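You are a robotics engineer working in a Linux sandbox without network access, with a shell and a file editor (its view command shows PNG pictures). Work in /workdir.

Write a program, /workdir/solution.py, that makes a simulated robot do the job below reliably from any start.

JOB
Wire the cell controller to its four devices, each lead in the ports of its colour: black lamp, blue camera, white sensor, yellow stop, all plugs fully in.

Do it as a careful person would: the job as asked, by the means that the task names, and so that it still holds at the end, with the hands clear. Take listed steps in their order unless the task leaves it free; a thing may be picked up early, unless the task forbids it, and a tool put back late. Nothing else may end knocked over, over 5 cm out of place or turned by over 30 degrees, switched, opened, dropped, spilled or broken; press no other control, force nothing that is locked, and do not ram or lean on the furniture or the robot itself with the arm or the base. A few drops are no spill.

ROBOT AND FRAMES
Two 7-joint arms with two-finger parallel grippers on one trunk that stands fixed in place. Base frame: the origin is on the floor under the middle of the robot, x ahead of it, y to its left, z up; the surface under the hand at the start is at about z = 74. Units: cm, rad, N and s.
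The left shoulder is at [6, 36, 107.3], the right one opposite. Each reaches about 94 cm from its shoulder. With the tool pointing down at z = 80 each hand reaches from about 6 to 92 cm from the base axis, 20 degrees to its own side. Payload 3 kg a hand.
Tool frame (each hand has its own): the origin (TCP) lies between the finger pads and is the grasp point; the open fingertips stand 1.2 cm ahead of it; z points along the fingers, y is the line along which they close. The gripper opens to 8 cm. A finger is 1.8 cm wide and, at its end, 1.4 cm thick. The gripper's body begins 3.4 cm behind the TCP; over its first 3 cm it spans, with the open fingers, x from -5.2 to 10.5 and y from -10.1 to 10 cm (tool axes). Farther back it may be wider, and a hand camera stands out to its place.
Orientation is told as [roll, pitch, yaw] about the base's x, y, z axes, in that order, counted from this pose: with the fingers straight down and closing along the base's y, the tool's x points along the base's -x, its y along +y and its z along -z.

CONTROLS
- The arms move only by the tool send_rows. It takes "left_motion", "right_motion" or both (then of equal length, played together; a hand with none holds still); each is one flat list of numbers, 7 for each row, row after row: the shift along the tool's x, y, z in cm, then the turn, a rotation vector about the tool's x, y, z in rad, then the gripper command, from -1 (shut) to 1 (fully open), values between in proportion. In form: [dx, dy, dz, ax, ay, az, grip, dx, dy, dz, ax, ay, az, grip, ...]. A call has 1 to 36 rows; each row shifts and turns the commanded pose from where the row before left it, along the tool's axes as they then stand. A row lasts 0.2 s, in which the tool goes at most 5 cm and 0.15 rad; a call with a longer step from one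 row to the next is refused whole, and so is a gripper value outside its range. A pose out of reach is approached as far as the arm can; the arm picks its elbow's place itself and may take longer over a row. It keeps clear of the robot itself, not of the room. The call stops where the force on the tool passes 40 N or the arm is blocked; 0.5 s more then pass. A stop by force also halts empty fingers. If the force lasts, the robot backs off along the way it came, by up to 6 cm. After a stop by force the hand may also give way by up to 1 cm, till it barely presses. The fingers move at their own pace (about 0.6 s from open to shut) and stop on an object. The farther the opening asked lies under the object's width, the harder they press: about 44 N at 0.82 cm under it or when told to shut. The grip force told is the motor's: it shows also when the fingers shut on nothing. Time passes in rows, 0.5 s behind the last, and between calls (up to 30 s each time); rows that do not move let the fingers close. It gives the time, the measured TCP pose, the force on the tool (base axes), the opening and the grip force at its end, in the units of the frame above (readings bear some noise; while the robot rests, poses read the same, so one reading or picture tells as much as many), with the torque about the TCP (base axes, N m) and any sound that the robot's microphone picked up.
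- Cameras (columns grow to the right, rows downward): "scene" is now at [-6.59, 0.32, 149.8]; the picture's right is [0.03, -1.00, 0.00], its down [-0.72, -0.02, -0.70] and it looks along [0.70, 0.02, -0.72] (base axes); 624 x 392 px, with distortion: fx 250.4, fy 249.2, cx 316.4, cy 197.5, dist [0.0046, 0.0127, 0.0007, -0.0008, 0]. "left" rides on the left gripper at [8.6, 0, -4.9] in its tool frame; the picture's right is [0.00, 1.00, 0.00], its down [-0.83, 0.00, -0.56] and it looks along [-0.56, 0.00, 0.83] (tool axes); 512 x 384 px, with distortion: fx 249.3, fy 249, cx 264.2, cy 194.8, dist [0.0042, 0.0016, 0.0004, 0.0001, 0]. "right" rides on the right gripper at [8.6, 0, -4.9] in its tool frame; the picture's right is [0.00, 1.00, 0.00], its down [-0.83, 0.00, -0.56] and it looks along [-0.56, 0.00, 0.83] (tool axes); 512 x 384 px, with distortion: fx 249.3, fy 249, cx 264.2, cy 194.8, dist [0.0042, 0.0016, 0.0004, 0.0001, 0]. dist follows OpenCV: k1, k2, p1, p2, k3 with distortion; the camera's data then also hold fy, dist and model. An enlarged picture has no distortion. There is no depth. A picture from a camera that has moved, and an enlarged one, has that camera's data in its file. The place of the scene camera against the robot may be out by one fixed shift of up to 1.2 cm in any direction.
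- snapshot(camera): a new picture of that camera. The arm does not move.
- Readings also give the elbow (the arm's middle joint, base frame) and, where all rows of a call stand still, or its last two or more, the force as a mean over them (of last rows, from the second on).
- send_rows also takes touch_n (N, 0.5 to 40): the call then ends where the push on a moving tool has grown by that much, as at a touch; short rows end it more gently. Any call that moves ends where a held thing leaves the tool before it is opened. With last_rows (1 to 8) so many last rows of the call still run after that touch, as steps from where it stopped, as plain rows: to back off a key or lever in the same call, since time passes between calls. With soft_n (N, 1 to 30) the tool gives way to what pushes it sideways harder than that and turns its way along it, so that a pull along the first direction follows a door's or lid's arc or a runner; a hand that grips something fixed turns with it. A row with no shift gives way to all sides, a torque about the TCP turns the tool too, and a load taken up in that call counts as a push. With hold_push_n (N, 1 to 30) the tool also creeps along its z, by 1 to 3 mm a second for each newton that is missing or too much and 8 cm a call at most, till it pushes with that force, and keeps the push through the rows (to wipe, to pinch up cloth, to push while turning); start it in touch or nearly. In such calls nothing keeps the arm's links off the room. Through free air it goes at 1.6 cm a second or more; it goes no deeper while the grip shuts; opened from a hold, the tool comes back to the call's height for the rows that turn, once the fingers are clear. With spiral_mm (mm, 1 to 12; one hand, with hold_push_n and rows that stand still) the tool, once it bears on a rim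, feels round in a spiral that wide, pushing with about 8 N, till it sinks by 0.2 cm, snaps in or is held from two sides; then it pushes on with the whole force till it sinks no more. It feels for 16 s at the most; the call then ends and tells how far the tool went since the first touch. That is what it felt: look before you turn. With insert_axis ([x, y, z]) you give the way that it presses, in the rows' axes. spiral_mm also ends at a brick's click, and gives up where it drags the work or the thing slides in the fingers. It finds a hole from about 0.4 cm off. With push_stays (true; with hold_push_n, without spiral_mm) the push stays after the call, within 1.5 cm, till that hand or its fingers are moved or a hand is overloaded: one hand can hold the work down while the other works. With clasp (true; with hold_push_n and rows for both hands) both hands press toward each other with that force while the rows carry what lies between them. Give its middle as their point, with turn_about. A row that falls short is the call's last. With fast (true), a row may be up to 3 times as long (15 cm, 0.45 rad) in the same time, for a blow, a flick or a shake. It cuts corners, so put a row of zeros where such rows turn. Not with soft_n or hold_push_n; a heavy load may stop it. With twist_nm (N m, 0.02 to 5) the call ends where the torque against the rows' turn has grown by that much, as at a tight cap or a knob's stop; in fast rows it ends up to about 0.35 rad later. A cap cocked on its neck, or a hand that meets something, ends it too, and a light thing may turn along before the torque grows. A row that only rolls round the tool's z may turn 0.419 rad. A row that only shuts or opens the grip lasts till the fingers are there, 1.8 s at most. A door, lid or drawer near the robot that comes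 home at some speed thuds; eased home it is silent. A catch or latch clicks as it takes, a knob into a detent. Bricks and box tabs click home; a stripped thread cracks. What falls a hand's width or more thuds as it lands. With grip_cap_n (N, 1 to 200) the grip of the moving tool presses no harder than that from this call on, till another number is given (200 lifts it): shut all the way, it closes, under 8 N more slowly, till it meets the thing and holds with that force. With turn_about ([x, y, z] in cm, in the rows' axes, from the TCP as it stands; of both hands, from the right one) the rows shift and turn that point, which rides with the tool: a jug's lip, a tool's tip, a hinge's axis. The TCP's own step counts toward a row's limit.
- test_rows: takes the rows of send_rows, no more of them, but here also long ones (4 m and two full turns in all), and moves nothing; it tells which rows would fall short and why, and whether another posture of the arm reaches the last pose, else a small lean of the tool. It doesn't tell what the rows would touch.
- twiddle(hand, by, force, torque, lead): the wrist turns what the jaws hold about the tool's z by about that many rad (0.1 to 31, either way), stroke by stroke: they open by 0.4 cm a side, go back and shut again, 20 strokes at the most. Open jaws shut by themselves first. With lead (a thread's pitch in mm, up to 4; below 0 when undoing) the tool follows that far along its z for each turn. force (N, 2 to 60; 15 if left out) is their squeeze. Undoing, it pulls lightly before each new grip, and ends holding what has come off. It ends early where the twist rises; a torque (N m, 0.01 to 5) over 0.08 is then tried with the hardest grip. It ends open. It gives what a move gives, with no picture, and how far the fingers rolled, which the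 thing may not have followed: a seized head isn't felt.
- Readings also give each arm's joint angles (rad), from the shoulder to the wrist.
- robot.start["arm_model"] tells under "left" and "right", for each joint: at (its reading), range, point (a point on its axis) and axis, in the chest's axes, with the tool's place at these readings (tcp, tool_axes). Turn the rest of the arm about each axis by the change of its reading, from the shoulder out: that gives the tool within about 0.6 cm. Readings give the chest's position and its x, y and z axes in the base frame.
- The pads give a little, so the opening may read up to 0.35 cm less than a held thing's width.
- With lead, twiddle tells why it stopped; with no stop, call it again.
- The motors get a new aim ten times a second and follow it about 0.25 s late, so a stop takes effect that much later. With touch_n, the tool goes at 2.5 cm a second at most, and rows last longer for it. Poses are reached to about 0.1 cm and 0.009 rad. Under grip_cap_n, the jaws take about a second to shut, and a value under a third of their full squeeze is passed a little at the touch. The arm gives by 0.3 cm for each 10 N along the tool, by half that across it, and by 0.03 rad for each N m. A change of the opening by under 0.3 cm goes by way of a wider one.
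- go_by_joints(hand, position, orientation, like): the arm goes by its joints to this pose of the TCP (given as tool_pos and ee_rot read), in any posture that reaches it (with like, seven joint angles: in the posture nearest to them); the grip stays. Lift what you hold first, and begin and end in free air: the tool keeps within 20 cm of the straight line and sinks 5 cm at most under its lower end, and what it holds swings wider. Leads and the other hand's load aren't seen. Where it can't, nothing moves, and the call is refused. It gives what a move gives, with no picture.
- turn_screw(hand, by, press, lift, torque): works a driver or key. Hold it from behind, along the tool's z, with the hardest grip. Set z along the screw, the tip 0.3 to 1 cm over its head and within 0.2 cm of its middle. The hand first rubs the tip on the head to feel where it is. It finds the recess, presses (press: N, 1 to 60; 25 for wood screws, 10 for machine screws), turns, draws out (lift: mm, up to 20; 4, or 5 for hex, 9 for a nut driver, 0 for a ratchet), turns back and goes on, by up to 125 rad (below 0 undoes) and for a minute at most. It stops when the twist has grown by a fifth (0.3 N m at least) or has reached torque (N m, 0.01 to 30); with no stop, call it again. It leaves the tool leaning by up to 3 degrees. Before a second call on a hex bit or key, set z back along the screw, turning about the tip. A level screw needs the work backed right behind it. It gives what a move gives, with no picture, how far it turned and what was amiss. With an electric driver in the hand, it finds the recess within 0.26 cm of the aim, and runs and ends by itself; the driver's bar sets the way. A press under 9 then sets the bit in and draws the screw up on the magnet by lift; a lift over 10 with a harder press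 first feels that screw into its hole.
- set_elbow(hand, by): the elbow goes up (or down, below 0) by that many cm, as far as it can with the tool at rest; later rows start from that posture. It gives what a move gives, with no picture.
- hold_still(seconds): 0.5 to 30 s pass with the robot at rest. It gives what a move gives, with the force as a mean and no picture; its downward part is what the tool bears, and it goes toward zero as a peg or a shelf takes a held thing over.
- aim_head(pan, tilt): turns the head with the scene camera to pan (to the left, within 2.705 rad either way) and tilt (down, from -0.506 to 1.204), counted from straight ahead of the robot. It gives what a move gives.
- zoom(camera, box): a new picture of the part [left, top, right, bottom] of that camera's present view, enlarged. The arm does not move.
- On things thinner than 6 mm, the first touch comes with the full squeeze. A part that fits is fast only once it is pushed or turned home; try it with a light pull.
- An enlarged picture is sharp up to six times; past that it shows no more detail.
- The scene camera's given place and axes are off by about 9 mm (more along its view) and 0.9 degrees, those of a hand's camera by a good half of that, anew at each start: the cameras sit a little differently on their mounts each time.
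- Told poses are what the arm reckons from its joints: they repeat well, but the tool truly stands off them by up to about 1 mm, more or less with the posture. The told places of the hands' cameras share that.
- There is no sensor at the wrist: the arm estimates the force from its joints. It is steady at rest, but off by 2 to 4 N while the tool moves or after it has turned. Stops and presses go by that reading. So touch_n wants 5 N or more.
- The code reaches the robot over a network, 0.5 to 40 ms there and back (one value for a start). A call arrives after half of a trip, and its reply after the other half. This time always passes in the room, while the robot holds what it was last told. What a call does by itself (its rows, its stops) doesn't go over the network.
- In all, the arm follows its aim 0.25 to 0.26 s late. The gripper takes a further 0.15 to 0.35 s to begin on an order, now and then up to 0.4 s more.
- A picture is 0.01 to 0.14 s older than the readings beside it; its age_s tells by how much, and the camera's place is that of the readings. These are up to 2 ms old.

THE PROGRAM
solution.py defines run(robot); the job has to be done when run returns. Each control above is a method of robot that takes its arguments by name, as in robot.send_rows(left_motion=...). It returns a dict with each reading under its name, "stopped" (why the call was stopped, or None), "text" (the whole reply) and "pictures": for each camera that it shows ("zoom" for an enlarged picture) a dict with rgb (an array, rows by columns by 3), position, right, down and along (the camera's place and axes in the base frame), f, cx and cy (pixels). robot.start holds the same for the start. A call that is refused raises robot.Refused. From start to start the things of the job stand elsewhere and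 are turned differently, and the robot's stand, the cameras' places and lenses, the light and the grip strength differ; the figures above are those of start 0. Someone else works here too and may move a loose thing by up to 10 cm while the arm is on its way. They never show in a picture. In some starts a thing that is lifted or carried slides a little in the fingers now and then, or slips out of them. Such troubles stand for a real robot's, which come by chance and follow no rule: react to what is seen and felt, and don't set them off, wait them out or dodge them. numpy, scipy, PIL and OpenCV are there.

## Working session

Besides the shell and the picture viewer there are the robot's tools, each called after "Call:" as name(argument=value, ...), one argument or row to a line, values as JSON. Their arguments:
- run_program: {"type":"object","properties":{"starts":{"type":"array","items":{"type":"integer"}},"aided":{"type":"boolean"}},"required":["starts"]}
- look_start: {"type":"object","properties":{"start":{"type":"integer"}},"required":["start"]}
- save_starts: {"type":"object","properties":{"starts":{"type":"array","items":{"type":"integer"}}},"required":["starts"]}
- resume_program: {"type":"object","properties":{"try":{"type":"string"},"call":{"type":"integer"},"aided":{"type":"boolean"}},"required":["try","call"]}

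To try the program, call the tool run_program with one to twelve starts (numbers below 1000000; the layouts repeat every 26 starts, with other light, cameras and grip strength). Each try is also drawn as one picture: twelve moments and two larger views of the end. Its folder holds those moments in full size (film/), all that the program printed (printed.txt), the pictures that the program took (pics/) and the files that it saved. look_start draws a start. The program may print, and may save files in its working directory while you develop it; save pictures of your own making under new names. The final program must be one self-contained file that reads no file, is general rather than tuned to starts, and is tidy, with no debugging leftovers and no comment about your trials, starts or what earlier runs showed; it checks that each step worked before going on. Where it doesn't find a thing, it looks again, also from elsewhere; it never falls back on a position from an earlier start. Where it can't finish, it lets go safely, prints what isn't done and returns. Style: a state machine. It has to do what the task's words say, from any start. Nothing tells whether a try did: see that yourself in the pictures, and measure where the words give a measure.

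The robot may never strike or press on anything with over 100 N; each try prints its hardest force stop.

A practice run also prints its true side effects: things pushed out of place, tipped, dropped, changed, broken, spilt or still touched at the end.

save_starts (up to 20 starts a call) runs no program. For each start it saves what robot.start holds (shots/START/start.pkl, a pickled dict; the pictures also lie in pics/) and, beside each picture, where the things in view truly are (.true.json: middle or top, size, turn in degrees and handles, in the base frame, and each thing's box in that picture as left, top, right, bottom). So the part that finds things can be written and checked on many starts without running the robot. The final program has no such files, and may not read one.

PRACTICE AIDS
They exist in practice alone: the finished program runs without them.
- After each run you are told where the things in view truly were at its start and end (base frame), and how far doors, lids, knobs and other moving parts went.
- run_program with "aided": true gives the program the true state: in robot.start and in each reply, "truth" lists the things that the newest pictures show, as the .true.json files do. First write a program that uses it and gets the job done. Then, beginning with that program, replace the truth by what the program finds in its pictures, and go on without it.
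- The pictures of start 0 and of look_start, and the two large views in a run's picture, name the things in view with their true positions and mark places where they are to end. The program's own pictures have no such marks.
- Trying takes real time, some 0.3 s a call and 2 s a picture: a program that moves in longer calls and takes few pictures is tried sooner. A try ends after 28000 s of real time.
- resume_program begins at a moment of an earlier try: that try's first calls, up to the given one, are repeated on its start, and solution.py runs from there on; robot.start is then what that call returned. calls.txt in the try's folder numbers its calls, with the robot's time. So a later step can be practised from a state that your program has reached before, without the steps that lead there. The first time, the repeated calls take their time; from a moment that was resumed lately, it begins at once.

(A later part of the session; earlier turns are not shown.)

```bash
cd /workdir && cat src/60_plan.py src/70_job.py
```

```text
# ---------------------------------------------------------------- planning

# Corners of a hand in its own frame (ahead, left, up): body, the box on it, camera and fingertips.
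HAND_CORNERS = np.array([(x, side * y, z) for side in (-1, 1) for x, y, z in (
    (2.1, 10.2, 3.4), (-2.1, 10.2, 3.4), (5.2, 3.0, 4.5), (-9.5, 2.2, 4.9), (-11.1, 2.2, 7.0), (0.9, 2.9, -1.2))])
FINGER_SPAN = np.array([-1, 1]) * (OPENING / 2 + FINGER_THICKNESS)


def hold_on(plug):
    """The hand's pose that grips a plug."""
    return replace(plug, position=plug.points(GRIP_OFFSET), pitch=plug.pitch + GRIP_PITCH)


def home_pose(port, row):
    """The hand's pose that grips the plug in a port."""
    return hold_on(Pose(port.position - PLUG_HALF[0] * heading(row.yaw), row.yaw))


def lifted(pose):
    """The hand's pose raised, and a little toward the cable to give it slack."""
    return pose.shifted(HOVER * UP - 2 * heading(pose.yaw))


def drawn_back(pose):
    """The hand's pose drawn back along its fingers."""
    return pose.shifted(HOVER * pose.frame[:, 2])


def over_table(pose, gap):
    """The pose raised or lowered until the fingertips are that far above the table."""
    drop = FINGER_TIP * np.cos(pose.pitch) + FINGER_HALF_WIDTH * abs(np.sin(pose.pitch))
    return replace(pose, position=at_height(pose.position, TABLE_Z + gap + drop))


def hands_for(side):
    """The hands, that on this side (left above 0) first."""
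    return sorted(HANDS, key=lambda hand: -HANDS[hand] * side)


def handy_yaw(hand, yaw):
    """The same direction within the hand's range: a wrist turns farther inward than outward."""
    return wrap(yaw + 1.2 * HANDS[hand]) - 1.2 * HANDS[hand]


def strains_wrist(hand, pose):
    """Whether the pose takes the last joint so far past its stop that the whole arm has to twist."""
    ahead, left = pose.points([0.0, 0.0, WRIST_LENGTH])[:2] - SHOULDER * (1, HANDS[hand])
    return not WRIST_RANGE[0] < HANDS[hand] * (pose.yaw - np.arctan2(left, ahead)) < WRIST_RANGE[1]


def patch(pose, along, across):
    """A grid of points on the table under a pose, spanning those two ranges of its axes."""
    grid = product(np.arange(along[0], along[1] + 0.2, 0.4), np.arange(across[0], across[1] + 0.2, 0.4), [0.0])
    return Pose(pose.position, pose.yaw).points(list(grid))


@dataclass
class Hold:
    """A way to take a lead: by the plug at one end, or by the cable some way from that plug."""
    lead: Lead
    end: int
    distance: float
    pose: Pose              # of the plug or the piece of cable
    shallow: bool = False   # with the fingertips above the cables that lie beside the plug

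    @property
    def hand_pose(self):
        if self.distance:
            return over_table(self.pose, 0.22 if self.pose.pitch else 0.13)
        return over_table(hold_on(self.pose), 0.65) if self.shallow else hold_on(self.pose)

    def turned_to(self, yaw):
        return replace(self, pose=replace(self.pose, yaw=yaw))

    def moved_with(self, plug):
        """The same hold once the plug has that pose, with the cable straight behind it."""
        return replace(self, pose=plug.shifted(-self.distance * heading(plug.yaw)))


@dataclass
class Step:
    """What to do next: the state that does it, the hand, and where the hand takes hold and goes."""
    state: str
    hand: str
    hold: Hold
    poses: list
    port: Port = None
    begun: bool = False

    @property
    def awkward(self):
        return any(strains_wrist(self.hand, pose) for pose in (self.hold.hand_pose, self.poses[-1]))

    def repeats(self, other):
        """Whether it starts like an earlier step that got no hold there, or is that step all over again."""
        same_hold = self.hold.lead.colour == other.hold.lead.colour and self.hold.pose.is_near(other.hold.pose, 2.5)
        same_way = len(self.poses) == len(other.poses) and self.poses[-1].is_near(other.poses[-1], 3.0)
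        return same_hold and (same_way or not other.begun)


class Planner:
    """Works out the steps worth taking from how the leads lie, the best first."""

    def __init__(self, row, ports, leads, history):
        self.row, self.ports, self.leads, self.history = row, ports, leads, history
        self.other_plugs, self.others = {}, {}
        for lead in leads:
            others = [other for other in leads if other is not lead]
            plugs = [np.full((1, 3), 1e3)]
            for other in others:
                for plug in map(other.plug, other.loose_ends):
                    plugs += [patch(plug, (-1.4, 1.4), (-0.8, 0.8)),
                              patch(plug, (1.2, 1.2 + TIP_LENGTH[other.colour]), (0, 0))]
            self.other_plugs[lead] = cKDTree(np.concatenate(plugs)[:, :2])
            self.others[lead] = cKDTree(np.concatenate(plugs + [other.line for other in others])[:, :2])

    def room(self, lead, points, plugs_only=False):
        """How far the nearest other lead is from these points."""
        others = (self.other_plugs if plugs_only else self.others)[lead]
        return others.query(points[..., :2])[0].min(-1) - CABLE_RADIUS

    def finger_room(self, lead, plug, shallow=False):
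        return self.room(lead, patch(plug, (-2.0, 0.4), FINGER_SPAN), plugs_only=shallow)

    def device_gap(self, pose):
        """How far a hand stays from the devices and from the plugs that are in them."""
        depth, side, _ = self.row.local(pose.points(HAND_CORNERS)).T
        beside = any(port.filled and side.min() - 2 < self.row.side(port.position) < side.max() + 2
                     for port in self.ports)
        return min(-depth.max(), -depth[HAND_CORNERS[:, 2] < 4].max() - 7 if beside else np.inf)

    def depths(self, lead):
        return self.row.local(lead.line)[:, 0]

    def moves_of(self, lead):
        return sum(step.state == "carry" and step.begun and step.hold.lead.colour == lead.colour
                   for step in self.history)

    def free_ports(self, lead):
        return [port for port in self.ports if port.colour == lead.colour and not port.filled]

    def outward(self, lead):
        """The side on which the lead's device stands."""
        return np.sign(sum(self.row.side(port.position) for port in self.ports if port.colour == lead.colour))

    def in_lane(self, lead, lane):
        off = np.abs(self.depths(lead) - lane)
        return max(off[0], off[-1], off.max() - 2.5) < LANE_LEEWAY

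    def free_lane(self, lead, depths):
        """The first of these depths along which the lead can lie well clear of the others."""
        depths = np.array(depths)
        lanes = self.row.point(depths[:, None], np.arange(-WORK_SIDE + 10, WORK_SIDE - 10), 0.0)
        crowding = (np.maximum(5.5 - self.room(lead, lanes[:, :, None]), 0) ** 2).mean(1)
        return depths[np.argmin(crowding + 0.1 * np.abs(depths - depths[0]))]

    def plug_hold(self, lead, end, shallow=False):
        hold = Hold(lead, end, 0.0, lead.plug(end), shallow)
        free = self.finger_room(lead, hold.pose, shallow) > 0 and self.device_gap(hold.hand_pose) > 0.7
        return hold if free and (lead.whole or end == 0) else None

    def cable_hold(self, lead, end):
        for index, (point, yaw) in enumerate(zip(lead.from_end(end), lead.yaws(end))):
            hold = Hold(lead, end, index * LINE_STEP, Pose(point, wrap(yaw)))
            if (4 <= hold.distance <= 18 and self.device_gap(hold.hand_pose) > 0.7
                    and self.room(lead, patch(hold.pose, (-1.2, 1.2), FINGER_SPAN)) > 0):
                return hold
        return None

    def holds(self, lead, *ends):
        """The ways to take those ends of the lead, the best first."""
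        holds = [self.plug_hold(lead, end) or self.plug_hold(lead, end, shallow=True) for end in ends]
        holds += [self.cable_hold(lead, end) for end in ends]
        return sorted(filter(None, holds), key=lambda hold: 10 if hold.shallow else hold.distance)

    def turn_to(self, lead, end, port):
        """How far the plug must turn to face the port so that its cable hangs in a plain loop."""
        yaws, other = lead.yaws(end), lead.ports[1 - end]
        if other is None:
            return wrap(self.row.yaw - yaws[0])
        bend = yaws[0] - yaws[-1] + wrap(yaws[-1] - self.row.yaw - np.pi)
        return np.pi * np.sign(other.position[1] - port.position[1]) - bend

    def steps(self):
        """The steps to try; awkward ones and those that have come to nothing before go last."""
        return sorted(self.all_steps(), key=lambda step: step.awkward + sum(map(step.repeats, self.history)) // 2)

    def all_steps(self):
        """A lead that is half in is finished; of the others, all but one go to wait in lanes before that is begun."""
        waiting = [lead for lead in self.leads if len(lead.loose_ends) == 2]
        covers = {lead: sum(map(lead.lies_under, self.leads)) for lead in waiting}
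        movable = [lead for lead in waiting if self.moves_of(lead) < MOST_MOVES]
        for lead in self.leads:
            if len(lead.loose_ends) == 1:
                for other in filter(lead.lies_under, movable):
                    yield from self.lay_out(other, self.free_lane(other, LANES))
                yield from self.plug_in(lead)
                yield from self.bring_round(lead)
        for lead, other in product(waiting, waiting):
            if lead.lies_under(other) and other.lies_under(lead) and self.moves_of(lead) >= 2:
                yield from self.plug_in(lead)       # the port will hold it while the other is pulled off it
        astray = [lead for lead in movable if not any(self.in_lane(lead, lane) for lane in LANES)]
        if len(astray) > 1:
            for lead in sorted(astray, key=lambda lead: (sum(map(lead.lies_under, astray)), self.depths(lead).min())):
                yield from self.lay_out(lead, self.free_lane(lead, LANES))
        for lead in sorted(waiting, key=lambda lead: (lead not in astray, covers[lead], -self.depths(lead).mean())):
            tidy = self.lay_out(lead, self.free_lane(lead, np.arange(-LOOP_DEPTH + 2.5, LANES[0] - 2, -1.0)))
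            ready = lead not in movable or not covers[lead] and all(self.plug_hold(lead, end) for end in (0, 1))
            yield from chain(self.plug_in(lead), tidy) if ready else chain(tidy, self.plug_in(lead))

    def plug_in(self, lead):
        """Outer plug first, into the device; then the inner one, into the controller."""
        outward = self.outward(lead)
        ports = sorted(self.free_ports(lead), key=lambda port: -outward * port.position[1])
        ends = sorted(lead.loose_ends, key=lambda end: -outward * lead.from_end(end)[0, 1])
        for end, port in zip(ends, ports):
            hold, home = self.plug_hold(lead, end), home_pose(port, self.row)
            for hand in hands_for(outward) if hold else ():
                yield Step("plug_in", hand, hold.turned_to(self.row.yaw - self.turn_to(lead, end, port)),
                           [home.shifted(4 * UP - 9 * heading(self.row.yaw)), home], port)

    def carry(self, hold, plug, turn_by=None):
        """Steps that take a hold to where it lies when the plug has that pose."""
        if turn_by is None:
            turn_by = wrap(plug.yaw - hold.pose.yaw)
        for hand in hands_for(hold.pose.position[1] + plug.position[1]):
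            for yaw in sorted({hold.pose.yaw, handy_yaw(hand, hold.pose.yaw)}, key=abs):
                goal = hold.moved_with(plug).turned_to(yaw + turn_by)
                yield Step("carry", hand, hold.turned_to(yaw), [goal.hand_pose])

    def lay_out(self, lead, lane):
        """Steps that bring the lead nearer to lying stretched along the lane at that depth, its worse end first."""
        depths, sides, _ = self.row.local(lead.line[[0, -1]]).T
        ways = (1, -1) if sides[0] > sides[1] else (-1, 1)
        if not lead.whole or any(map(lead.lies_under, self.leads)):
            yield from self.draw_out(lead, max(lane, LANES[1]), ways)
        folded = np.ptp(sides) < LEAD_LENGTH / 2
        faults = [2 if folded or off > 6 else int(off > LANE_LEEWAY or not self.plug_hold(lead, end))
                  for end, off in enumerate(np.abs(depths - lane))]
        for fault in (2, 1, 0):
            ends = [end for end in np.argsort(-depths if fault else np.abs(sides)) if faults[end] == fault]
            for hold in self.holds(lead, *ends):
                way, other = ways[hold.end], 1 - hold.end
                if 0 < faults[other] <= fault:
                    side = np.clip(way * sides[hold.end], LEAD_LENGTH / 2 - 4, LEAD_LENGTH / 2 + 10)
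                else:
                    pull = 7.0 if faults[other] else 1.5
                    side = np.clip(way * sides[other] + LEAD_LENGTH + pull, LEAD_LENGTH / 2 - 8, WORK_SIDE - 4)
                place = self.row.point(lane, way * side, PLUG_HALF[2])
                for yaw in (1.5, 1.15):
                    yield from self.carry(hold, Pose(place, self.row.yaw + way * yaw))
            for end in reversed(ends):
                yield from self.rake(lead, end)

    def draw_out(self, lead, lane, ways):
        """Steps that pull a lead up and out from under others by one end, and trail it down along the lane."""
        holds = self.holds(lead, 0, 1)
        anchored = next((other for other in self.leads if other.ports[0] and lead.lies_under(other)), None)
        if anchored:
            ways = [-self.outward(anchored)] * 2
            holds.sort(key=lambda hold: hold.end != lead.end_alongside(anchored))
        for hold in holds:
            way, hanging = ways[hold.end], LEAD_LENGTH - hold.distance
            plug = Pose(self.row.point(lane, way * (WORK_SIDE - 4), PLUG_HALF[2]), self.row.yaw + way * 1.5)
            above = self.row.point(-LOOP_DEPTH, self.row.side(hold.pose.position) / 2, hanging - 8)
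            away = [self.row.point(-30.0, way * (WORK_SIDE + 4), hanging)] if anchored else []
            for hand, (spare, side) in product(hands_for(way), ((4, -7), (0, 3))):
                start = hold.turned_to(handy_yaw(hand, hold.pose.yaw))
                top = self.row.point(lane, way * side, hanging + spare)
                yield Step("carry", hand, start, [Pose(above, start.pose.yaw / 2, -0.7),
                                                  *(Pose(point, plug.yaw, -0.7) for point in (*away, top)),
                                                  hold.moved_with(plug).hand_pose])

    def bring_round(self, lead):
        """Steps that swing the last plug of a lead, at full stretch, to an open place on the side of its port."""
        (end,), (port,) = lead.loose_ends, self.free_ports(lead)
        anchor = at_height(lead.ports[1 - end].position - 8 * heading(self.row.yaw), TABLE_Z + PLUG_HALF[2])
        yaws = self.row.yaw + np.sign(port.position[1] - anchor[1]) * np.arange(1.7, 2.5, 0.03)
        places = [Pose(anchor + (lead.length - 9.5) * heading(yaw), yaw) for yaw in yaws]
        plug = max(places, key=lambda place: min(self.finger_room(lead, place), self.device_gap(hold_on(place)), 3.0))
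< truncated lines 283-284 >
...else self.turn_to(lead, end, port) + plug.yaw - self.row.yaw
            yield from self.carry(hold, plug, whole_turn)
            if whole_turn:
                yield from self.carry(hold, plug, whole_turn / 2)
        yield from self.rake(lead, end)

    def rake(self, lead, end):
        """Steps that set the shut fingers down behind the cable and draw it away from the devices."""
        options, back = [], -heading(self.row.yaw)
        for index, (point, yaw) in list(enumerate(zip(lead.from_end(end), lead.yaws(end))))[8:-12:2]:
            slope = min(abs(np.tan(yaw - self.row.yaw + np.pi / 2)), 2.0)
            for behind in (1.5, 1.0, 0.6):
                start = over_table(Pose(point - (behind + FINGER_THICKNESS * slope) * back, self.row.yaw, -0.55), 0.22)
                depth = self.row.local(start.position)[0]
                stroke = max(16 + depth, 4)
                if depth > LANES[-1] and self.device_gap(start) > 0.3:
                    crowded = self.room(lead, patch(start, (-0.6, 0.6), (-1.4, 1.4))) < 0.1
                    sweeps = self.room(lead, patch(start, (-stroke - 2, 0), (-1.4, 1.4))) < 0.1
                    cost = index * LINE_STEP + 12 * slope - 15 * behind + 30 * crowded + 20 * sweeps
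                    finish = over_table(Pose(start.position + stroke * back, self.row.yaw, -0.35), 0.22)
                    options.append((cost, Hold(lead, end, index * LINE_STEP, start), finish))
        if options:
            _, hold, finish = min(options, key=lambda option: option[0])
            for hand in hands_for(hold.pose.position[1]):
                yield Step("rake", hand, hold, [finish])


# ---------------------------------------------------------------- the job

PARKED = {hand: Pose(np.array([50.0, 44.0 * side, 104.0]), pitch=-0.2) for hand, side in HANDS.items()}

# Where the hands go, ahead and to either side, if the ports don't show from where they start.
SEARCH_PLACES = ((55, 18), (55, 30), (50, 12))

# Where a hand's camera looks at the ports from: depth, side, height, and the hand's yaw, pitch, roll.
CALIBRATION_VIEWS = ((-16, 0, 23, 0, 0.05, 0), (-18, -11, 15, 0.6, -0.4, 0.25), (-19, 0, 11, 0, -0.55, 0),
                     (-18, 11, 15, -0.6, -0.4, -0.25), (-28, 0, 17, 0, -0.45, 0))


class Job:
    """The state machine: each state is a method that does its work and returns the next state.

    find_ports -> calibrate_hands -> calibrate_head -> survey -> choose_step
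    choose_step -> rake -> survey
    choose_step -> take_hold -> carry, or plug_in (-> tip_over) -> let_go -> survey
    choose_step -> press_home, for each plug -> survey
    choose_step -> report
    a setback in any state -> put_back -> let_go
    """

    def __init__(self, robot):
        self.robot, self.arms = robot, Arms(robot)
        self.ports, self.row, self.leads = [], None, []
        self.step, self.history = None, []
        self.tries = Counter()

    def run(self):
        state = self.find_ports
        while state:
            try:
                state = state()
            except (Setback, self.robot.Refused) as trouble:
                print(f"{state.__name__}: {trouble}")
                self.tries["setback"] += 1
                state = self.put_back if self.tries["setback"] < 2 * MOST_STEPS else self.report

    # States that look and decide.

    def find_ports(self):
        views = [self.arms.snapshot(hand) for hand in HANDS]
        self.ports = spot_ports(views)
        for ahead, side in SEARCH_PLACES:
            if len(self.ports) < BRIGHT_PORTS:
                self.arms.move_both({hand: Pose(np.array([ahead, side * way, TABLE_Z + 22]), pitch=-0.1)
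                                     for hand, way in HANDS.items()})
                views += [self.arms.snapshot(hand) for hand in HANDS]
                self.ports = spot_ports(views)
        found = len(self.ports) == BRIGHT_PORTS
        return self.calibrate_hands if found and self.tries["calibration"] < MOST_CALIBRATIONS else self.report

    def calibrate_hands(self):
        self.tries["calibration"] += 1
        row = row_through([port.position for port in self.ports if port.colour in ("blue", "white")])
        spread, shots = 13 + 3 * self.tries["calibration"], []
        for depth, side, height, *angles in CALIBRATION_VIEWS:
            self.arms.move_cameras({hand: Pose(row.point(depth, side + spread * way, height), *angles)
                                    for hand, way in HANDS.items()})
            shots += [(hand, self.arms.snapshot(hand)) for hand in HANDS]
        result = calibrate(shots, self.ports)
        self.park()
        if result is None:
            return self.find_ports
        errors, self.ports = result
        self.arms.errors.update(errors)
        self.row = row_through([port.position for port in self.ports])
        return self.calibrate_head

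    def calibrate_head(self):
        halves = [self.row.point(0.0, way * np.array([-6, WORK_SIDE + 1]), PORT_HEIGHT) for way in HANDS.values()]
        error = head_camera_error([self.arms.zoom("scene", half) for half in halves], self.row, self.ports)
        if error is not None:
            self.arms.errors["scene"] = error
        return self.survey

    def survey(self):
        """Finds the leads, with the hands' cameras if the head's isn't calibrated or doesn't show them all."""
        found = dict.fromkeys(COLOURS)
        for look in (self.head_views, self.hand_views) if self.arms.errors["scene"].any() else (self.hand_views,):
            table = TableMap(look(), self.row)
            for colour in COLOURS:
                found[colour] = found[colour] or table.lead(colour, list(filter(table.cable_at, self.filled(colour))))
            if all(found.values()):
                break
        for colour in COLOURS:
            if not found[colour] and len(self.filled(colour)) < 2:
                found[colour] = table.part_of_lead(colour, self.filled(colour))
        self.leads = [lead for lead in found.values() if lead]
        for lead, port in product(self.leads, self.ports):
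            if port.colour == lead.colour:
                port.filled = port in lead.ports
        return self.choose_step

    def choose_step(self):
        planner = Planner(self.row, self.ports, self.leads, self.history)
        self.step = next(filter(self.in_reach, planner.steps()), None) if len(self.history) < MOST_STEPS else None
        if self.step is None:
            return self.press_home if self.to_press() else self.report
        self.history.append(self.step)
        for port in self.ports:
            port.pressed = False
        return self.rake if self.step.state == "rake" else self.take_hold

    def report(self):
        missing = [port.colour for port in self.ports if not (port.filled and port.pressed)]
        if self.row is None:
            print("Not done: the ports were not found, so no lead is plugged in.")
        elif missing:
            print(f"Not done: these plugs are not fully in: {', '.join(missing)}.")
        else:
            print("All eight plugs are in.")

    # States that handle a lead.

    def rake(self):
        hand, start, (finish,) = self.step.hand, self.step.hold.pose, self.step.poses
        ahead = heading(self.row.yaw)
        self.arms.opening[hand] = 0.1
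        self.arms.move(hand, start.shifted(HOVER * UP - 3 * ahead), start.shifted(2.5 * UP - ahead))
        self.arms.approach(hand, start, -UP)
        self.arms.move(hand, finish, finish.shifted(HOVER * UP + ahead), step=1.5)
        self.arms.opening[hand] = OPENING
        return self.survey

    def take_hold(self):
        hand, hold = self.step.hand, self.step.hold
        above = hold.hand_pose.shifted(HOVER * UP)
        self.arms.opening[hand] = OPENING
        self.arms.move(hand, above, above)
        if not hold.distance:
            view = self.arms.zoom(hand, hold.pose.points([(0, -5, 0), (0, 5, 0)]))
            plug = fit_plug(view, hold.lead.colour, hold.pose)
            if plug is None:
                raise Setback(f"the {hold.lead.colour} plug isn't where it was seen")
            hold.pose = plug
        self.arms.move(hand, hold.hand_pose.shifted(2.5 * UP))
        self.arms.approach(hand, hold.hand_pose, -UP)
        self.step.begun = self.arms.grip_cable(hand) if hold.distance else self.arms.grip_plug(hand)
        if not self.step.begun:
            self.arms.set_opening(hand, OPENING)
            raise Setback(f"the fingers did not shut on the {hold.lead.colour} lead alone")
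        return self.plug_in if self.step.state == "plug_in" else self.carry

    def carry(self):
        *way, goal = self.step.poses
        with suppress(FellShort):
            self.arms.move(self.step.hand, lifted(self.arms.aim[self.step.hand]), *way, step=2.0)
        self.set_down(goal)
        return self.let_go

    def plug_in(self):
        hand, port, (way_in, home) = self.step.hand, self.step.port, self.step.poses
        ahead, flat = heading(self.row.yaw), self.arms.gap_within(hand, FLAT_PLUG_GAPS)
        if not flat and port.colour not in ROUND_TIPS:
            return self.tip_over
        over_plug = self.arms.pose(hand).position[2] - TABLE_Z - PLUG_HALF[2 if flat else 1]
        home = replace(home, position=at_height(home.position, port.position[2] + over_plug + SAG))
        before = home.shifted(-(TIP_LENGTH[port.colour] + 0.6) * ahead)
        self.arms.move(hand, lifted(self.arms.aim[hand]), way_in, before.shifted(-2.5 * ahead), step=2.5)
        self.arms.approach(hand, before, ahead)
        pushes = (self.arms.feel_in, self.arms.push_in) * 2
        snapped = any(self.arms.holds(hand) and push(hand, ahead) for push in pushes)
        port.filled = snapped or not self.arms.holds(hand)      # a lost plug may have stayed in: the survey will tell
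        if not snapped:
            raise Setback(f"the {port.colour} plug did not snap in")
        return self.let_go

    def tip_over(self):
        """A flat plug that lies on its edge doesn't fit its port: the lead is twisted till it rolls over."""
        hand, start = self.step.hand, self.arms.aim[self.step.hand]
        self.tries["tip over"] += 1
        for twist in np.roll([TWIST, -TWIST], self.tries["tip over"]):
            low = replace(self.clear_of_devices(start, LOOP_DEPTH), roll=twist)
            low = low.shifted((TABLE_Z + 1 - low.points(HAND_CORNERS)[:, 2].min()) * UP)
            high = replace(low.shifted(16 * UP - 10 * heading(low.yaw)), yaw=low.yaw + twist)
            poses = (lifted(start), replace(high, yaw=low.yaw, roll=0.0), high, low.shifted(4 * UP))
            if self.arms.reaches(hand, *poses, low):
                self.arms.move(hand, *poses, step=2.0)
                self.arms.try_move(hand, low, step=1.0, touch_n=10)
                return self.let_go
        raise Setback(f"the {self.step.port.colour} lead can't be turned over here")

    def press_home(self):
        """A tug can draw a plug back without a sound, so in the end each one is pressed till it goes no deeper."""
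        port, ahead = max(self.to_press(), key=lambda port: port.position[1]), heading(self.row.yaw)
        self.tries[port] += 1
        hand, idle = hands_for(self.row.side(port.position))
        self.park(idle)
        pose = home_pose(port, self.row).shifted(SAG * UP - 0.3 * ahead)
        self.arms.opening[hand] = OPENING
        self.arms.move(hand, drawn_back(pose))
        self.arms.approach(hand, pose, -pose.frame[:, 2])
        port.filled = self.arms.grip_plug(hand)
        if port.filled:
            self.arms.push_in(hand, ahead)
            port.pressed = self.arms.holds(hand) and (self.arms.pose(hand).position - pose.position) @ ahead < 0.5
        self.arms.set_opening(hand, OPENING)
        self.arms.move(hand, drawn_back(self.arms.aim[hand]), step=2.0)
        return self.press_home if port.filled and self.to_press() else self.survey

    def put_back(self):
        """Lays what the hand still holds down where it was taken from."""
        if self.step and self.step.begun and self.arms.holds(self.step.hand):
            hand, place = self.step.hand, self.step.hold.hand_pose
            clear = self.clear_of_devices(self.arms.aim[hand], 8)
            raised = max(clear, over_table(clear, HOVER), key=lambda pose: pose.position[2])
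            with suppress(Setback, self.robot.Refused):
                try:
                    self.arms.move(hand, clear, raised, lifted(place), step=1.5)
                except FellShort:
                    self.arms.go_by_joints(hand, lifted(place))
                self.set_down(place)
        return self.let_go

    def let_go(self):
        for hand in HANDS:
            pose = self.arms.aim[hand]
            if pose.position[2] < TABLE_Z + 2 * HOVER or self.arms.opening[hand] < OPENING:
                self.arms.set_opening(hand, OPENING)
                with suppress(FellShort):
                    self.arms.move(hand, drawn_back(pose), step=2.0)
        return self.survey if self.row else self.find_ports

    # What the states share.

    def filled(self, colour):
        return [port for port in self.ports if port.filled and port.colour == colour]

    def to_press(self):
        return [port for port in self.ports if port.filled and not port.pressed and self.tries[port] < MOST_PRESSES]

    def in_reach(self, step):
        above = step.hold.hand_pose.shifted(HOVER * UP)
        return self.arms.reaches(step.hand, above, step.hold.hand_pose, above, *step.poses)

    def clear_of_devices(self, pose, gap):
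        return pose.shifted(-max(self.row.local(pose.position)[0] + gap, 0) * heading(self.row.yaw))

    def set_down(self, pose):
        self.arms.move(self.step.hand, lifted(pose), pose.shifted(1.5 * UP), step=2.5)
        self.arms.try_move(self.step.hand, pose.shifted(0.45 * UP), step=0.4, touch_n=10)

    def park(self, *hands):
        away = {hand: PARKED[hand] for hand in hands or HANDS if not self.arms.is_at(hand, PARKED[hand])}
        if away:
            with suppress(FellShort):
                self.arms.move_both(away)
        for hand, pose in away.items():
            if self.arms.is_wound(hand) or not self.arms.is_at(hand, pose):
                self.arms.go_by_joints(hand, pose)

    def head_views(self):
        self.park()
        depths, sides = np.meshgrid((-MAP_DEPTH + 2, 2), (-2, WORK_SIDE + 3))
        return [self.arms.zoom("scene", self.row.point(depths, way * sides, 0.0)) for way in HANDS.values()]

    def hand_views(self):
        views = []
        self.park()
        for depth in (-15, -36):
            self.arms.move_cameras({hand: Pose(self.row.point(depth - 9, 25 * way, 42), pitch=0.1)
                                    for hand, way in HANDS.items()})
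            views += [self.arms.zoom(hand, self.row.point(depth, way * np.array([-2, MAP_SIDE]), 0.0))
                      for hand, way in HANDS.items()]
        self.park()
        return views


def run(robot):
    Job(robot).run()
```

Call:
run_program(
  starts=[391,392,393,394,399,403,406,407,409,410,411,413],
)

```text
start 391: the program ran to its end; ended at 616 s after 362 calls; force stops 0; side effects: none; picture: runs/036_start391/film.png
truly, at the start (base frame, cm): yellow lead middle [66.4, -13.1, 74.3]; yellow plug middle [71.2, 11.4, 74.7], turned -10.0 degrees; yellow plug middle [60.4, -37.4, 74.7], turned 167.0 degrees; blue lead middle [53.9, -1.6, 74.3]; blue plug middle [57.5, 22.3, 74.7], turned -8.0 degrees; blue plug middle [50.6, -25.5, 74.7], turned 172.0 degrees; black lead middle [63.7, 2.0, 74.3]; black plug middle [61.5, 25.9, 74.7], turned 5.0 degrees; black plug middle [65.7, -21.9, 74.9], turned -175.0 degrees; white lead middle [73.0, -0.3, 74.3]; white plug middle [76.0, 23.5, 74.7], turned -7.0 degrees; white plug middle [70.3, -24.1, 74.7], turned 173.0 degrees; thumb nut middle [67.5, -51.5, 74.7], turned 90.0 degrees; palm cover middle [57.0, -52.9, 74.4], turned -2.0 degrees
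truly, at the end (base frame, cm): yellow lead middle [64.5, -16.5, 76.2]; yellow plug middle [76.5, -3.0, 78.0], turned -90.0 degrees; yellow plug middle [76.5, -30.0, 78.0], turned -90.0 degrees; blue lead middle [63.3, 14.7, 75.9]; blue plug middle [75.6, 20.0, 78.0], turned -90.0 degrees; blue plug middle [75.6, 8.7, 78.0], turned -90.0 degrees; black lead middle [64.6, 16.5, 75.9]; black plug middle [75.5, 30.0, 78.0], turned -91.0 degrees; black plug middle [75.5, 3.0, 78.0], turned -90.0 degrees; white lead middle [63.4, -14.4, 75.7]; white plug middle [75.4, -8.7, 78.0], turned -90.0 degrees; white plug middle [75.4, -20.0, 78.0], turned -90.0 degrees; palm cover middle [57.0, -52.9, 74.4], turned -2.0 degrees; thumb nut middle [67.5, -51.5, 74.7], turned 90.0 degrees; gripper palm middle [55.7, -65.0, 76.0], turned -87.0 degrees; thumb nut middle [73.7, -51.5, 74.7], turned 90.0 degrees
All eight plugs are in.
steps 17 setbacks 0

start 392: the program ran to its end; ended at 533 s after 306 calls; force stops 0; side effects: none; picture: runs/036_start392/film.png
truly, at the start (base frame, cm): yellow lead middle [51.6, 2.5, 74.3]; yellow plug middle [52.6, 27.5, 74.7], turned -3.0 degrees; yellow plug middle [50.2, -22.5, 74.7], turned 177.0 degrees; blue lead middle [67.5, 9.1, 74.4]; blue plug middle [73.6, 32.4, 74.7], turned -6.0 degrees; blue plug middle [60.9, -14.1, 74.7], turned 166.0 degrees; black lead middle [68.0, -12.5, 74.4]; black plug middle [72.4, 10.8, 74.7], turned -3.0 degrees; black plug middle [62.3, -35.8, 74.7], turned 168.0 degrees; white lead middle [69.6, 3.4, 74.3]; white plug middle [66.9, 26.9, 74.7], turned 0.0 degrees; white plug middle [72.3, -20.3, 74.7], turned -174.0 degrees
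truly, at the end (base frame, cm): yellow lead middle [64.5, -16.4, 76.2]; yellow plug middle [76.5, -3.0, 78.0], turned -91.0 degrees; yellow plug middle [76.5, -30.0, 78.0], turned -91.0 degrees; blue lead middle [63.3, 14.7, 75.9]; blue plug middle [75.6, 20.0, 78.0], turned -90.0 degrees; blue plug middle [75.6, 8.7, 78.0], turned -90.0 degrees; black lead middle [64.5, 16.5, 75.8]; black plug middle [75.5, 30.0, 78.0], turned -90.0 degrees; black plug middle [75.4, 3.0, 77.9], turned -90.0 degrees; white lead middle [63.4, -14.4, 75.7]; white plug middle [75.4, -8.7, 78.0], turned -91.0 degrees; white plug middle [75.4, -20.0, 78.0], turned -90.0 degrees; palm cover middle [57.0, -52.9, 74.4], turned -2.0 degrees; thumb nut middle [67.5, -51.5, 74.7], turned 90.0 degrees; gripper palm middle [55.7, -65.0, 76.0], turned -87.0 degrees; thumb nut middle [73.7, -51.5, 74.7], turned 90.0 degrees
All eight plugs are in.
steps 13 setbacks 0

start 393: the program ran to its end; ended at 610 s after 359 calls; force stops 0; side effects: none; picture: runs/036_start393/film.png
truly, at the start (base frame, cm): yellow lead middle [50.0, 2.5, 74.3]; yellow plug middle [50.7, 27.5, 74.7], turned -2.0 degrees; yellow plug middle [48.9, -22.5, 74.7], turned 178.0 degrees; blue lead middle [70.1, 13.3, 74.3]; blue plug middle [66.4, 37.1, 74.7], turned 5.0 degrees; blue plug middle [75.3, -10.3, 74.7], turned -169.0 degrees; black lead middle [60.5, 1.9, 74.3]; black plug middle [60.6, 25.8, 74.7], turned -1.0 degrees; black plug middle [60.1, -22.1, 74.7], turned 179.0 degrees; white lead middle [69.0, 1.8, 74.4]; white plug middle [72.8, 25.4, 74.7], turned -11.0 degrees; white plug middle [66.6, -22.0, 74.7], turned 175.0 degrees; palm cover middle [57.0, -47.9, 74.4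], turned -2.0 degrees; thumb nut middle [67.5, -46.5, 74.7], turned 90.0 degrees
truly, at the end (base frame, cm): yellow lead middle [64.5, -11.5, 76.2]; yellow plug middle [76.5, 2.0, 78.0], turned -90.0 degrees; yellow plug middle [76.5, -25.0, 78.0], turned -91.0 degrees; blue lead middle [63.4, 19.6, 75.7]; blue plug middle [75.6, 25.0, 78.0], turned -90.0 degrees; blue plug middle [75.6, 13.7, 78.0], turned -90.0 degrees; black lead middle [64.5, 21.6, 76.2]; black plug middle [75.5, 35.0, 78.0], turned -90.0 degrees; black plug middle [75.5, 8.0, 78.0], turned -89.0 degrees; white lead middle [63.4, -9.5, 75.7]; white plug middle [75.4, -3.7, 78.0], turned -90.0 degrees; white plug middle [75.4, -15.0, 78.0], turned -90.0 degrees; palm cover middle [57.0, -47.9, 74.4], turned -2.0 degrees; gripper palm middle [55.7, -60.0, 76.0], turned -87.0 degrees; thumb nut middle [67.5, -46.5, 74.7], turned 90.0 degrees; left gripper finger middle [69.8, -54.9, 75.6], turned -90.0 degrees
All eight plugs are in.
steps 17 setbacks 0

start 394: the program ran to its end; ended at 642 s after 368 calls; force stops 0; side effects: none; picture: runs/036_start394/film.png
truly, at the start (base frame, cm): yellow lead middle [58.6, -16.7, 74.4]; yellow plug middle [51.5, 7.2, 74.7], turned 11.0 degrees; yellow plug middle [64.9, -40.8, 74.7], turned -170.0 degrees; blue lead middle [56.8, -5.0, 74.3]; blue plug middle [58.9, 19.0, 74.7], turned -4.0 degrees; blue plug middle [55.2, -29.1, 74.7], turned 176.0 degrees; black lead middle [67.7, 7.7, 74.3]; black plug middle [71.2, 31.4, 74.7], turned -9.0 degrees; black plug middle [63.9, -15.9, 74.7], turned 171.0 degrees; white lead middle [67.8, -8.7, 74.3]; white plug middle [70.9, 15.0, 74.7], turned -11.0 degrees; white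 plug middle [65.9, -32.6, 74.7], turned 176.0 degrees
truly, at the end (base frame, cm): yellow lead middle [64.5, -21.4, 76.2]; yellow plug middle [76.5, -8.0, 78.0], turned -90.0 degrees; yellow plug middle [76.5, -35.0, 78.0], turned -90.0 degrees; blue lead middle [63.3, 9.8, 75.9]; blue plug middle [75.6, 15.0, 78.0], turned -90.0 degrees; blue plug middle [75.6, 3.7, 78.1], turned -90.0 degrees; black lead middle [64.5, 11.5, 76.0]; black plug middle [75.4, 25.0, 78.0], turned -90.0 degrees; black plug middle [75.5, -2.0, 78.1], turned -90.0 degrees; white lead middle [63.5, -19.4, 75.8]; white plug middle [75.5, -13.6, 78.0], turned -90.0 degrees; white plug middle [75.5, -25.0, 78.0], turned -90.0 degrees; palm cover middle [57.0, -57.9, 74.4], turned -2.0 degrees; thumb nut middle [67.5, -56.5, 74.7], turned 90.0 degrees; gripper palm middle [55.7, -70.0, 76.0], turned -87.0 degrees; thumb nut middle [73.7, -56.5, 74.7], turned 90.0 degrees
All eight plugs are in.
steps 16 setbacks 0

start 399: the program ran to its end; ended at 579 s after 334 calls; force stops 0; side effects: none; picture: runs/036_start399/film.png
truly, at the start (base frame, cm): yellow lead middle [51.5, 3.3, 74.3]; yellow plug middle [50.1, 28.3, 74.7], turned 3.0 degrees; yellow plug middle [52.5, -21.7, 74.7], turned -177.0 degrees; blue lead middle [62.2, 8.4, 74.3]; blue plug middle [63.8, 32.5, 74.7], turned -4.0 degrees; blue plug middle [60.8, -15.7, 74.7], turned 176.0 degrees; black lead middle [68.1, -9.6, 74.5]; black plug middle [58.5, 12.4, 74.7], turned 23.0 degrees; black plug middle [75.8, -32.2, 74.7], turned -167.0 degrees; white lead middle [72.4, -9.9, 74.3]; white plug middle [75.0, 13.7, 74.7], turned -2.0 degrees; white plug middle [69.1, -33.3, 74.7], turned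 179.0 degrees; palm cover middle [57.0, -57.9, 74.4], turned -2.0 degrees; thumb nut middle [67.5, -56.5, 74.7], turned 90.0 degrees
truly, at the end (base frame, cm): yellow lead middle [64.5, -21.5, 76.2]; yellow plug middle [76.5, -8.0, 78.0], turned -90.0 degrees; yellow plug middle [76.5, -35.0, 78.0], turned -91.0 degrees; blue lead middle [63.4, 9.6, 75.7]; blue plug middle [75.6, 15.0, 78.0], turned -90.0 degrees; blue plug middle [75.6, 3.7, 78.0], turned -90.0 degrees; black lead middle [64.5, 11.5, 76.2]; black plug middle [75.5, 25.0, 78.0], turned -89.0 degrees; black plug middle [75.5, -2.0, 78.0], turned -90.0 degrees; white lead middle [63.4, -19.4, 75.7]; white plug middle [75.4, -13.7, 78.0], turned -90.0 degrees; white plug middle [75.4, -25.0, 78.0], turned -90.0 degrees; palm cover middle [57.0, -57.9, 74.4], turned -2.0 degrees; thumb nut middle [67.5, -56.5, 74.7], turned 90.0 degrees; gripper palm middle [55.7, -70.0, 76.0], turned -87.0 degrees; thumb nut middle [73.7, -56.5, 74.7], turned 90.0 degrees
plug_in: stopped in row 8 (right hand): the held thing left the tool; the commanded pose is now the 
All eight plugs are in.
steps 15 setbacks 1

start 403: the program ran to its end; ended at 592 s after 336 calls; force stops 0; side effects: none; picture: runs/036_start403/film.png
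truly, at the start (base frame, cm): yellow lead middle [67.4, -12.9, 74.3]; yellow plug middle [73.3, 11.4, 74.7], turned -16.0 degrees; yellow plug middle [61.2, -37.1, 74.7], turned 169.0 degrees; blue lead middle [64.0, -6.7, 74.4]; blue plug middle [60.3, 17.2, 74.7], turned 10.0 degrees; blue plug middle [69.1, -30.3, 74.7], turned -168.0 degrees; black lead middle [69.3, 7.6, 74.4]; black plug middle [74.6, 30.9, 74.7], turned -9.0 degrees; black plug middle [59.3, -13.7, 74.7], turned 141.0 degrees; white lead middle [72.4, -1.4, 74.3]; white plug middle [71.8, 22.5, 74.8], turned 7.0 degrees; white plug middle [72.6, -25.3, 74.7], turned -180.0 degrees; thumb nut middle [67.5, -51.5, 74.7], turned 90.0 degrees; palm cover middle [57.0, -52.9, 74.4], turned -2.0 degrees
truly, at the end (base frame, cm): yellow lead middle [64.5, -16.5, 76.2]; yellow plug middle [76.5, -3.0, 78.0], turned -90.0 degrees; yellow plug middle [76.5, -30.0, 78.0], turned -90.0 degrees; blue lead middle [63.4, 14.7, 75.7]; blue plug middle [75.6, 20.1, 78.0], turned -90.0 degrees; blue plug middle [75.6, 8.7, 78.0], turned -90.0 degrees; black lead middle [64.5, 16.4, 76.1]; black plug middle [75.5, 30.0, 78.0], turned -90.0 degrees; black plug middle [75.5, 3.0, 78.0], turned -90.0 degrees; white lead middle [63.3, -14.4, 75.7]; white plug middle [75.4, -8.6, 78.0], turned -90.0 degrees; white plug middle [75.4, -20.0, 77.9], turned -90.0 degrees; palm cover middle [57.0, -52.9, 74.4], turned -2.0 degrees; thumb nut middle [67.5, -51.5, 74.7], turned 90.0 degrees; gripper palm middle [55.7, -65.0, 76.0], turned -87.0 degrees; thumb nut middle [73.7, -51.5, 74.7], turned 90.0 degrees
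All eight plugs are in.
steps 15 setbacks 0

start 406: the program ran to its end; ended at 566 s after 334 calls; force stops 0; side effects: none; picture: runs/036_start406/film.png
truly, at the start (base frame, cm): yellow lead middle [50.7, 1.7, 74.3]; yellow plug middle [49.8, 26.6, 74.7], turned 2.0 degrees; yellow plug middle [51.2, -23.3, 74.7], turned -178.0 degrees; blue lead middle [69.9, -8.4, 74.3]; blue plug middle [75.9, 14.9, 74.7], turned -13.0 degrees; blue plug middle [65.0, -32.0, 74.7], turned 166.0 degrees; black lead middle [64.4, 1.4, 74.3]; black plug middle [63.7, 25.4, 74.7], turned 1.0 degrees; black plug middle [64.8, -22.5, 74.7], turned -179.0 degrees; white lead middle [72.8, 4.6, 74.4]; white plug middle [69.8, 27.9, 74.7], turned -4.0 degrees; white plug middle [75.1, -18.9, 74.7], turned 170.0 degrees; thumb nut middle [67.5, -51.5, 74.7], turned 90.0 degrees; palm cover middle [57.0, -52.9, 74.4], turned -2.0 degrees; thumb nut middle [73.7, -51.5, 74.7], turned 90.0 degrees
truly, at the end (base frame, cm): yellow lead middle [64.6, -16.4, 75.8]; yellow plug middle [76.5, -3.0, 78.0], turned -90.0 degrees; yellow plug middle [76.5, -30.0, 78.0], turned -91.0 degrees; blue lead middle [63.4, 14.5, 75.8]; blue plug middle [75.6, 20.0, 78.0], turned -90.0 degrees; blue plug middle [75.6, 8.7, 78.0], turned -90.0 degrees; black lead middle [64.5, 16.5, 76.2]; black plug middle [75.5, 30.0, 78.0], turned -90.0 degrees; black plug middle [75.5, 3.0, 78.0], turned -90.0 degrees; white lead middle [63.3, -14.6, 75.9]; white plug middle [75.4, -8.7, 78.0], turned -90.0 degrees; white plug middle [75.4, -20.0, 78.0], turned -90.0 degrees; palm cover middle [57.0, -52.9, 74.4], turned -2.0 degrees; thumb nut middle [67.5, -51.5, 74.7], turned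 90.0 degrees; gripper palm middle [55.7, -65.0, 76.0], turned -87.0 degrees; thumb nut middle [73.7, -51.5, 74.7], turned 90.0 degrees
All eight plugs are in.
steps 15 setbacks 0

start 407: the program ran to its end; ended at 644 s after 372 calls; force stops 0; side effects: none; picture: runs/036_start407/film.png
truly, at the start (base frame, cm): yellow lead middle [56.3, -14.8, 74.3]; yellow plug middle [55.9, 10.2, 74.7], turned 1.0 degrees; yellow plug middle [56.3, -39.8, 74.7], turned -179.0 degrees; blue lead middle [70.5, 8.3, 74.4]; blue plug middle [67.6, 32.2, 74.7], turned 6.0 degrees; blue plug middle [75.5, -15.3, 74.7], turned -166.0 degrees; black lead middle [62.0, 7.1, 74.3]; black plug middle [62.7, 31.1, 74.7], turned -2.0 degrees; black plug middle [61.0, -16.9, 74.7], turned 178.0 degrees; white lead middle [72.0, -7.6, 74.3]; white plug middle [73.6, 16.3, 74.7], turned -3.0 degrees; white plug middle [70.8, -31.5, 74.7], turned 178.0 degrees
truly, at the end (base frame, cm): yellow lead middle [64.4, -16.5, 76.2]; yellow plug middle [76.5, -3.0, 78.0], turned -90.0 degrees; yellow plug middle [76.5, -30.0, 78.0], turned -91.0 degrees; blue lead middle [63.4, 14.5, 75.7]; blue plug middle [75.6, 20.0, 78.0], turned -90.0 degrees; blue plug middle [75.6, 8.7, 78.0], turned -89.0 degrees; black lead middle [64.5, 16.5, 76.2]; black plug middle [75.5, 30.0, 78.0], turned -90.0 degrees; black plug middle [75.5, 3.0, 78.0], turned -89.0 degrees; white lead middle [63.4, -14.5, 75.8]; white plug middle [75.4, -8.7, 78.0], turned -90.0 degrees; white plug middle [75.4, -20.0, 78.0], turned -90.0 degrees; palm cover middle [57.0, -52.9, 74.4], turned -2.0 degrees; thumb nut middle [67.5, -51.5, 74.7], turned 90.0 degrees; gripper palm middle [55.7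, -65.0, 76.0], turned -87.0 degrees; thumb nut middle [73.7, -51.5, 74.7], turned 90.0 degrees
All eight plugs are in.
steps 18 setbacks 0

start 409: the program ran to its end; ended at 626 s after 374 calls; force stops 0; side effects: none; picture: runs/036_start409/film.png
truly, at the start (base frame, cm): yellow lead middle [49.8, -3.3, 74.3]; yellow plug middle [45.0, 21.2, 74.7], turned 11.0 degrees; yellow plug middle [54.3, -27.9, 74.7], turned -169.0 degrees; blue lead middle [54.0, 5.3, 74.3]; blue plug middle [50.9, 29.2, 74.7], turned 8.0 degrees; blue plug middle [57.4, -18.7, 74.7], turned -172.0 degrees; black lead middle [68.4, 8.8, 74.4]; black plug middle [63.2, 32.1, 74.7], turned 9.0 degrees; black plug middle [73.0, -14.6, 74.7], turned -175.0 degrees; white lead middle [68.2, -8.9, 74.3]; white plug middle [70.1, 14.8, 74.7], turned -10.0 degrees; white plug middle [68.6, -32.8, 74.7], turned 177.0 degrees
truly, at the end (base frame, cm): yellow lead middle [64.5, -16.5, 76.2]; yellow plug middle [76.5, -3.0, 78.0], turned -90.0 degrees; yellow plug middle [76.5, -30.0, 78.0], turned -90.0 degrees; blue lead middle [63.3, 14.8, 75.9]; blue plug middle [75.7, 20.0, 78.0], turned -90.0 degrees; blue plug middle [75.6, 8.7, 78.0], turned -90.0 degrees; black lead middle [64.6, 16.4, 75.9]; black plug middle [75.5, 30.0, 78.0], turned -90.0 degrees; black plug middle [75.5, 3.0, 78.0], turned -90.0 degrees; white lead middle [63.4, -14.4, 75.7]; white plug middle [75.4, -8.7, 78.0], turned -90.0 degrees; white plug middle [75.4, -20.0, 78.0], turned -90.0 degrees; palm cover middle [57.0, -52.9, 74.4], turned -2.0 degrees; thumb nut middle [67.5, -51.5, 74.7], turned 90.0 degrees; gripper palm middle [55.7, -65.0, 76.0], turned -87.0 degrees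; thumb nut middle [73.7, -51.5, 74.7], turned 90.0 degrees
All eight plugs are in.
steps 17 setbacks 0

start 410: the program ran to its end; ended at 1434 s after 875 calls; force stops 1, the hardest at 40 N; side effects: none; picture: runs/036_start410/film.png
truly, at the start (base frame, cm): yellow lead middle [49.8, 5.8, 74.3]; yellow plug middle [48.0, 30.7, 74.7], turned 4.0 degrees; yellow plug middle [51.3, -19.1, 74.7], turned -176.0 degrees; blue lead middle [69.6, 10.7, 74.3]; blue plug middle [67.5, 34.7, 74.7], turned 5.0 degrees; blue plug middle [71.9, -13.4, 74.7], turned -175.0 degrees; black lead middle [68.4, -7.2, 74.3]; black plug middle [62.8, 16.1, 74.7], turned 13.0 degrees; black plug middle [73.8, -30.6, 74.7], turned -167.0 degrees; white lead middle [67.4, -1.0, 74.3]; white plug middle [69.6, 22.8, 74.7], turned -5.0 degrees; white plug middle [65.5, -24.9, 74.7], turned 175.0 degrees; palm cover middle [57.0, -52.9, 74.4], turned -2.0 degrees
truly, at the end (base frame, cm): yellow lead middle [64.6, -16.5, 75.9]; yellow plug middle [76.5, -3.0, 78.0], turned -90.0 degrees; yellow plug middle [76.5, -30.0, 78.0], turned -90.0 degrees; blue lead middle [56.7, 30.3, 74.6]; blue plug middle [60.1, 46.5, 74.9], turned 46.0 degrees; blue plug middle [70.6, 14.6, 74.7], turned 80.0 degrees; black lead middle [38.6, -6.7, 74.3]; black plug middle [39.1, 17.2, 74.7], turned -9.0 degrees; black plug middle [38.5, -30.7, 74.7], turned -179.0 degrees; white lead middle [42.8, -9.9, 74.7]; white plug middle [45.5, -32.6, 74.7], turned 7.0 degrees; white plug middle [50.4, 10.3, 74.7], turned 145.0 degrees; palm cover middle [57.0, -52.9, 74.4], turned -2.0 degrees; thumb nut middle [67.5, -51.5, 74.7], turned 90.0 degrees; gripper palm middle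 [55.7, -65.0, 76.0], turned -87.0 degrees; thumb nut middle [73.7, -51.5, 74.7], turned 90.0 degrees
carry: stopped in row 3 (left hand): the force on the tool passed its limit at 40 N (the readings ar
tip_over: the blue lead can't be turned over here
tip_over: the blue lead can't be turned over here
Not done: these plugs are not fully in: white, white, blue, blue, black, black.
steps 48 setbacks 3

start 411: the program ran to its end; ended at 640 s after 373 calls; force stops 0; side effects: none; picture: runs/036_start411/film.png
truly, at the start (base frame, cm): yellow lead middle [54.2, -7.1, 74.3]; yellow plug middle [49.4, 17.4, 74.7], turned 11.0 degrees; yellow plug middle [58.8, -31.7, 74.7], turned -169.0 degrees; blue lead middle [71.6, -11.8, 74.3]; blue plug middle [75.6, 12.0, 74.7], turned -9.0 degrees; blue plug middle [68.1, -35.7, 74.7], turned 171.0 degrees; black lead middle [67.9, 9.1, 74.4]; black plug middle [62.4, 32.3, 74.7], turned 13.0 degrees; black plug middle [75.6, -13.4, 74.7], turned -158.0 degrees; white lead middle [70.8, 5.3, 74.4]; white plug middle [74.7, 28.9, 74.7], turned -9.0 degrees; white plug middle [67.2, -18.3, 74.7], turned 173.0 degrees; thumb nut middle [67.5, -51.5, 74.7], turned 90.0 degrees
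truly, at the end (base frame, cm): yellow lead middle [64.5, -16.4, 76.2]; yellow plug middle [76.5, -3.0, 78.0], turned -91.0 degrees; yellow plug middle [76.5, -30.0, 78.0], turned -91.0 degrees; blue lead middle [63.4, 14.6, 75.7]; blue plug middle [75.6, 20.0, 78.0], turned -90.0 degrees; blue plug middle [75.6, 8.7, 78.0], turned -90.0 degrees; black lead middle [64.5, 16.4, 76.2]; black plug middle [75.5, 30.0, 78.0], turned -89.0 degrees; black plug middle [75.5, 3.0, 78.0], turned -90.0 degrees; white lead middle [63.3, -14.5, 75.6]; white plug middle [75.4, -8.7, 78.0], turned -90.0 degrees; white plug middle [75.4, -20.0, 77.9], turned -90.0 degrees; palm cover middle [57.0, -52.9, 74.4], turned -2.0 degrees; thumb nut middle [67.5, -51.5, 74.7], turned 90.0 degrees; gripper palm middle [55.7, -65.0, 76.0], turned -87.0 degrees; thumb nut middle [73.7, -51.5, 74.7], turned 90.0 degrees
All eight plugs are in.
steps 18 setbacks 0

start 413: the program ran to its end; ended at 594 s after 343 calls; force stops 0; side effects: none; picture: runs/036_start413/film.png
truly, at the start (base frame, cm): yellow lead middle [51.2, -14.4, 74.3]; yellow plug middle [44.6, 9.7, 74.7], turned 15.0 degrees; yellow plug middle [57.5, -38.6, 74.7], turned -165.0 degrees; blue lead middle [53.9, -6.2, 74.3]; blue plug middle [50.9, 17.7, 74.7], turned 8.0 degrees; blue plug middle [57.3, -30.1, 74.7], turned -172.0 degrees; black lead middle [69.7, 4.0, 74.3]; black plug middle [63.5, 27.2, 74.7], turned 17.0 degrees; black plug middle [75.6, -19.2, 74.7], turned -165.0 degrees; white lead middle [65.4, -4.2, 74.3]; white plug middle [64.1, 19.7, 74.7], turned 4.0 degrees; white plug middle [67.1, -28.1, 74.7], turned -177.0 degrees
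truly, at the end (base frame, cm): yellow lead middle [64.5, -21.5, 76.2]; yellow plug middle [76.5, -8.0, 78.0], turned -90.0 degrees; yellow plug middle [76.5, -34.9, 78.0], turned -91.0 degrees; blue lead middle [63.3, 9.7, 75.9]; blue plug middle [75.6, 15.0, 78.0], turned -90.0 degrees; blue plug middle [75.6, 3.7, 78.0], turned -90.0 degrees; black lead middle [64.5, 11.5, 75.9]; black plug middle [75.4, 25.0, 78.0], turned -90.0 degrees; black plug middle [75.5, -2.0, 78.0], turned -90.0 degrees; white lead middle [63.4, -19.5, 75.8]; white plug middle [75.4, -13.7, 78.0], turned -90.0 degrees; white plug middle [75.5, -25.0, 78.0], turned -90.0 degrees; palm cover middle [57.0, -57.9, 74.4], turned -2.0 degrees; thumb nut middle [67.5, -56.5, 74.7], turned 90.0 degrees; gripper palm middle [55.7, -70.0, 76.0], turned -87.0 degrees; thumb nut middle [73.7, -56.5, 74.7], turned 90.0 degrees
All eight plugs are in.
steps 15 setbacks 0
```

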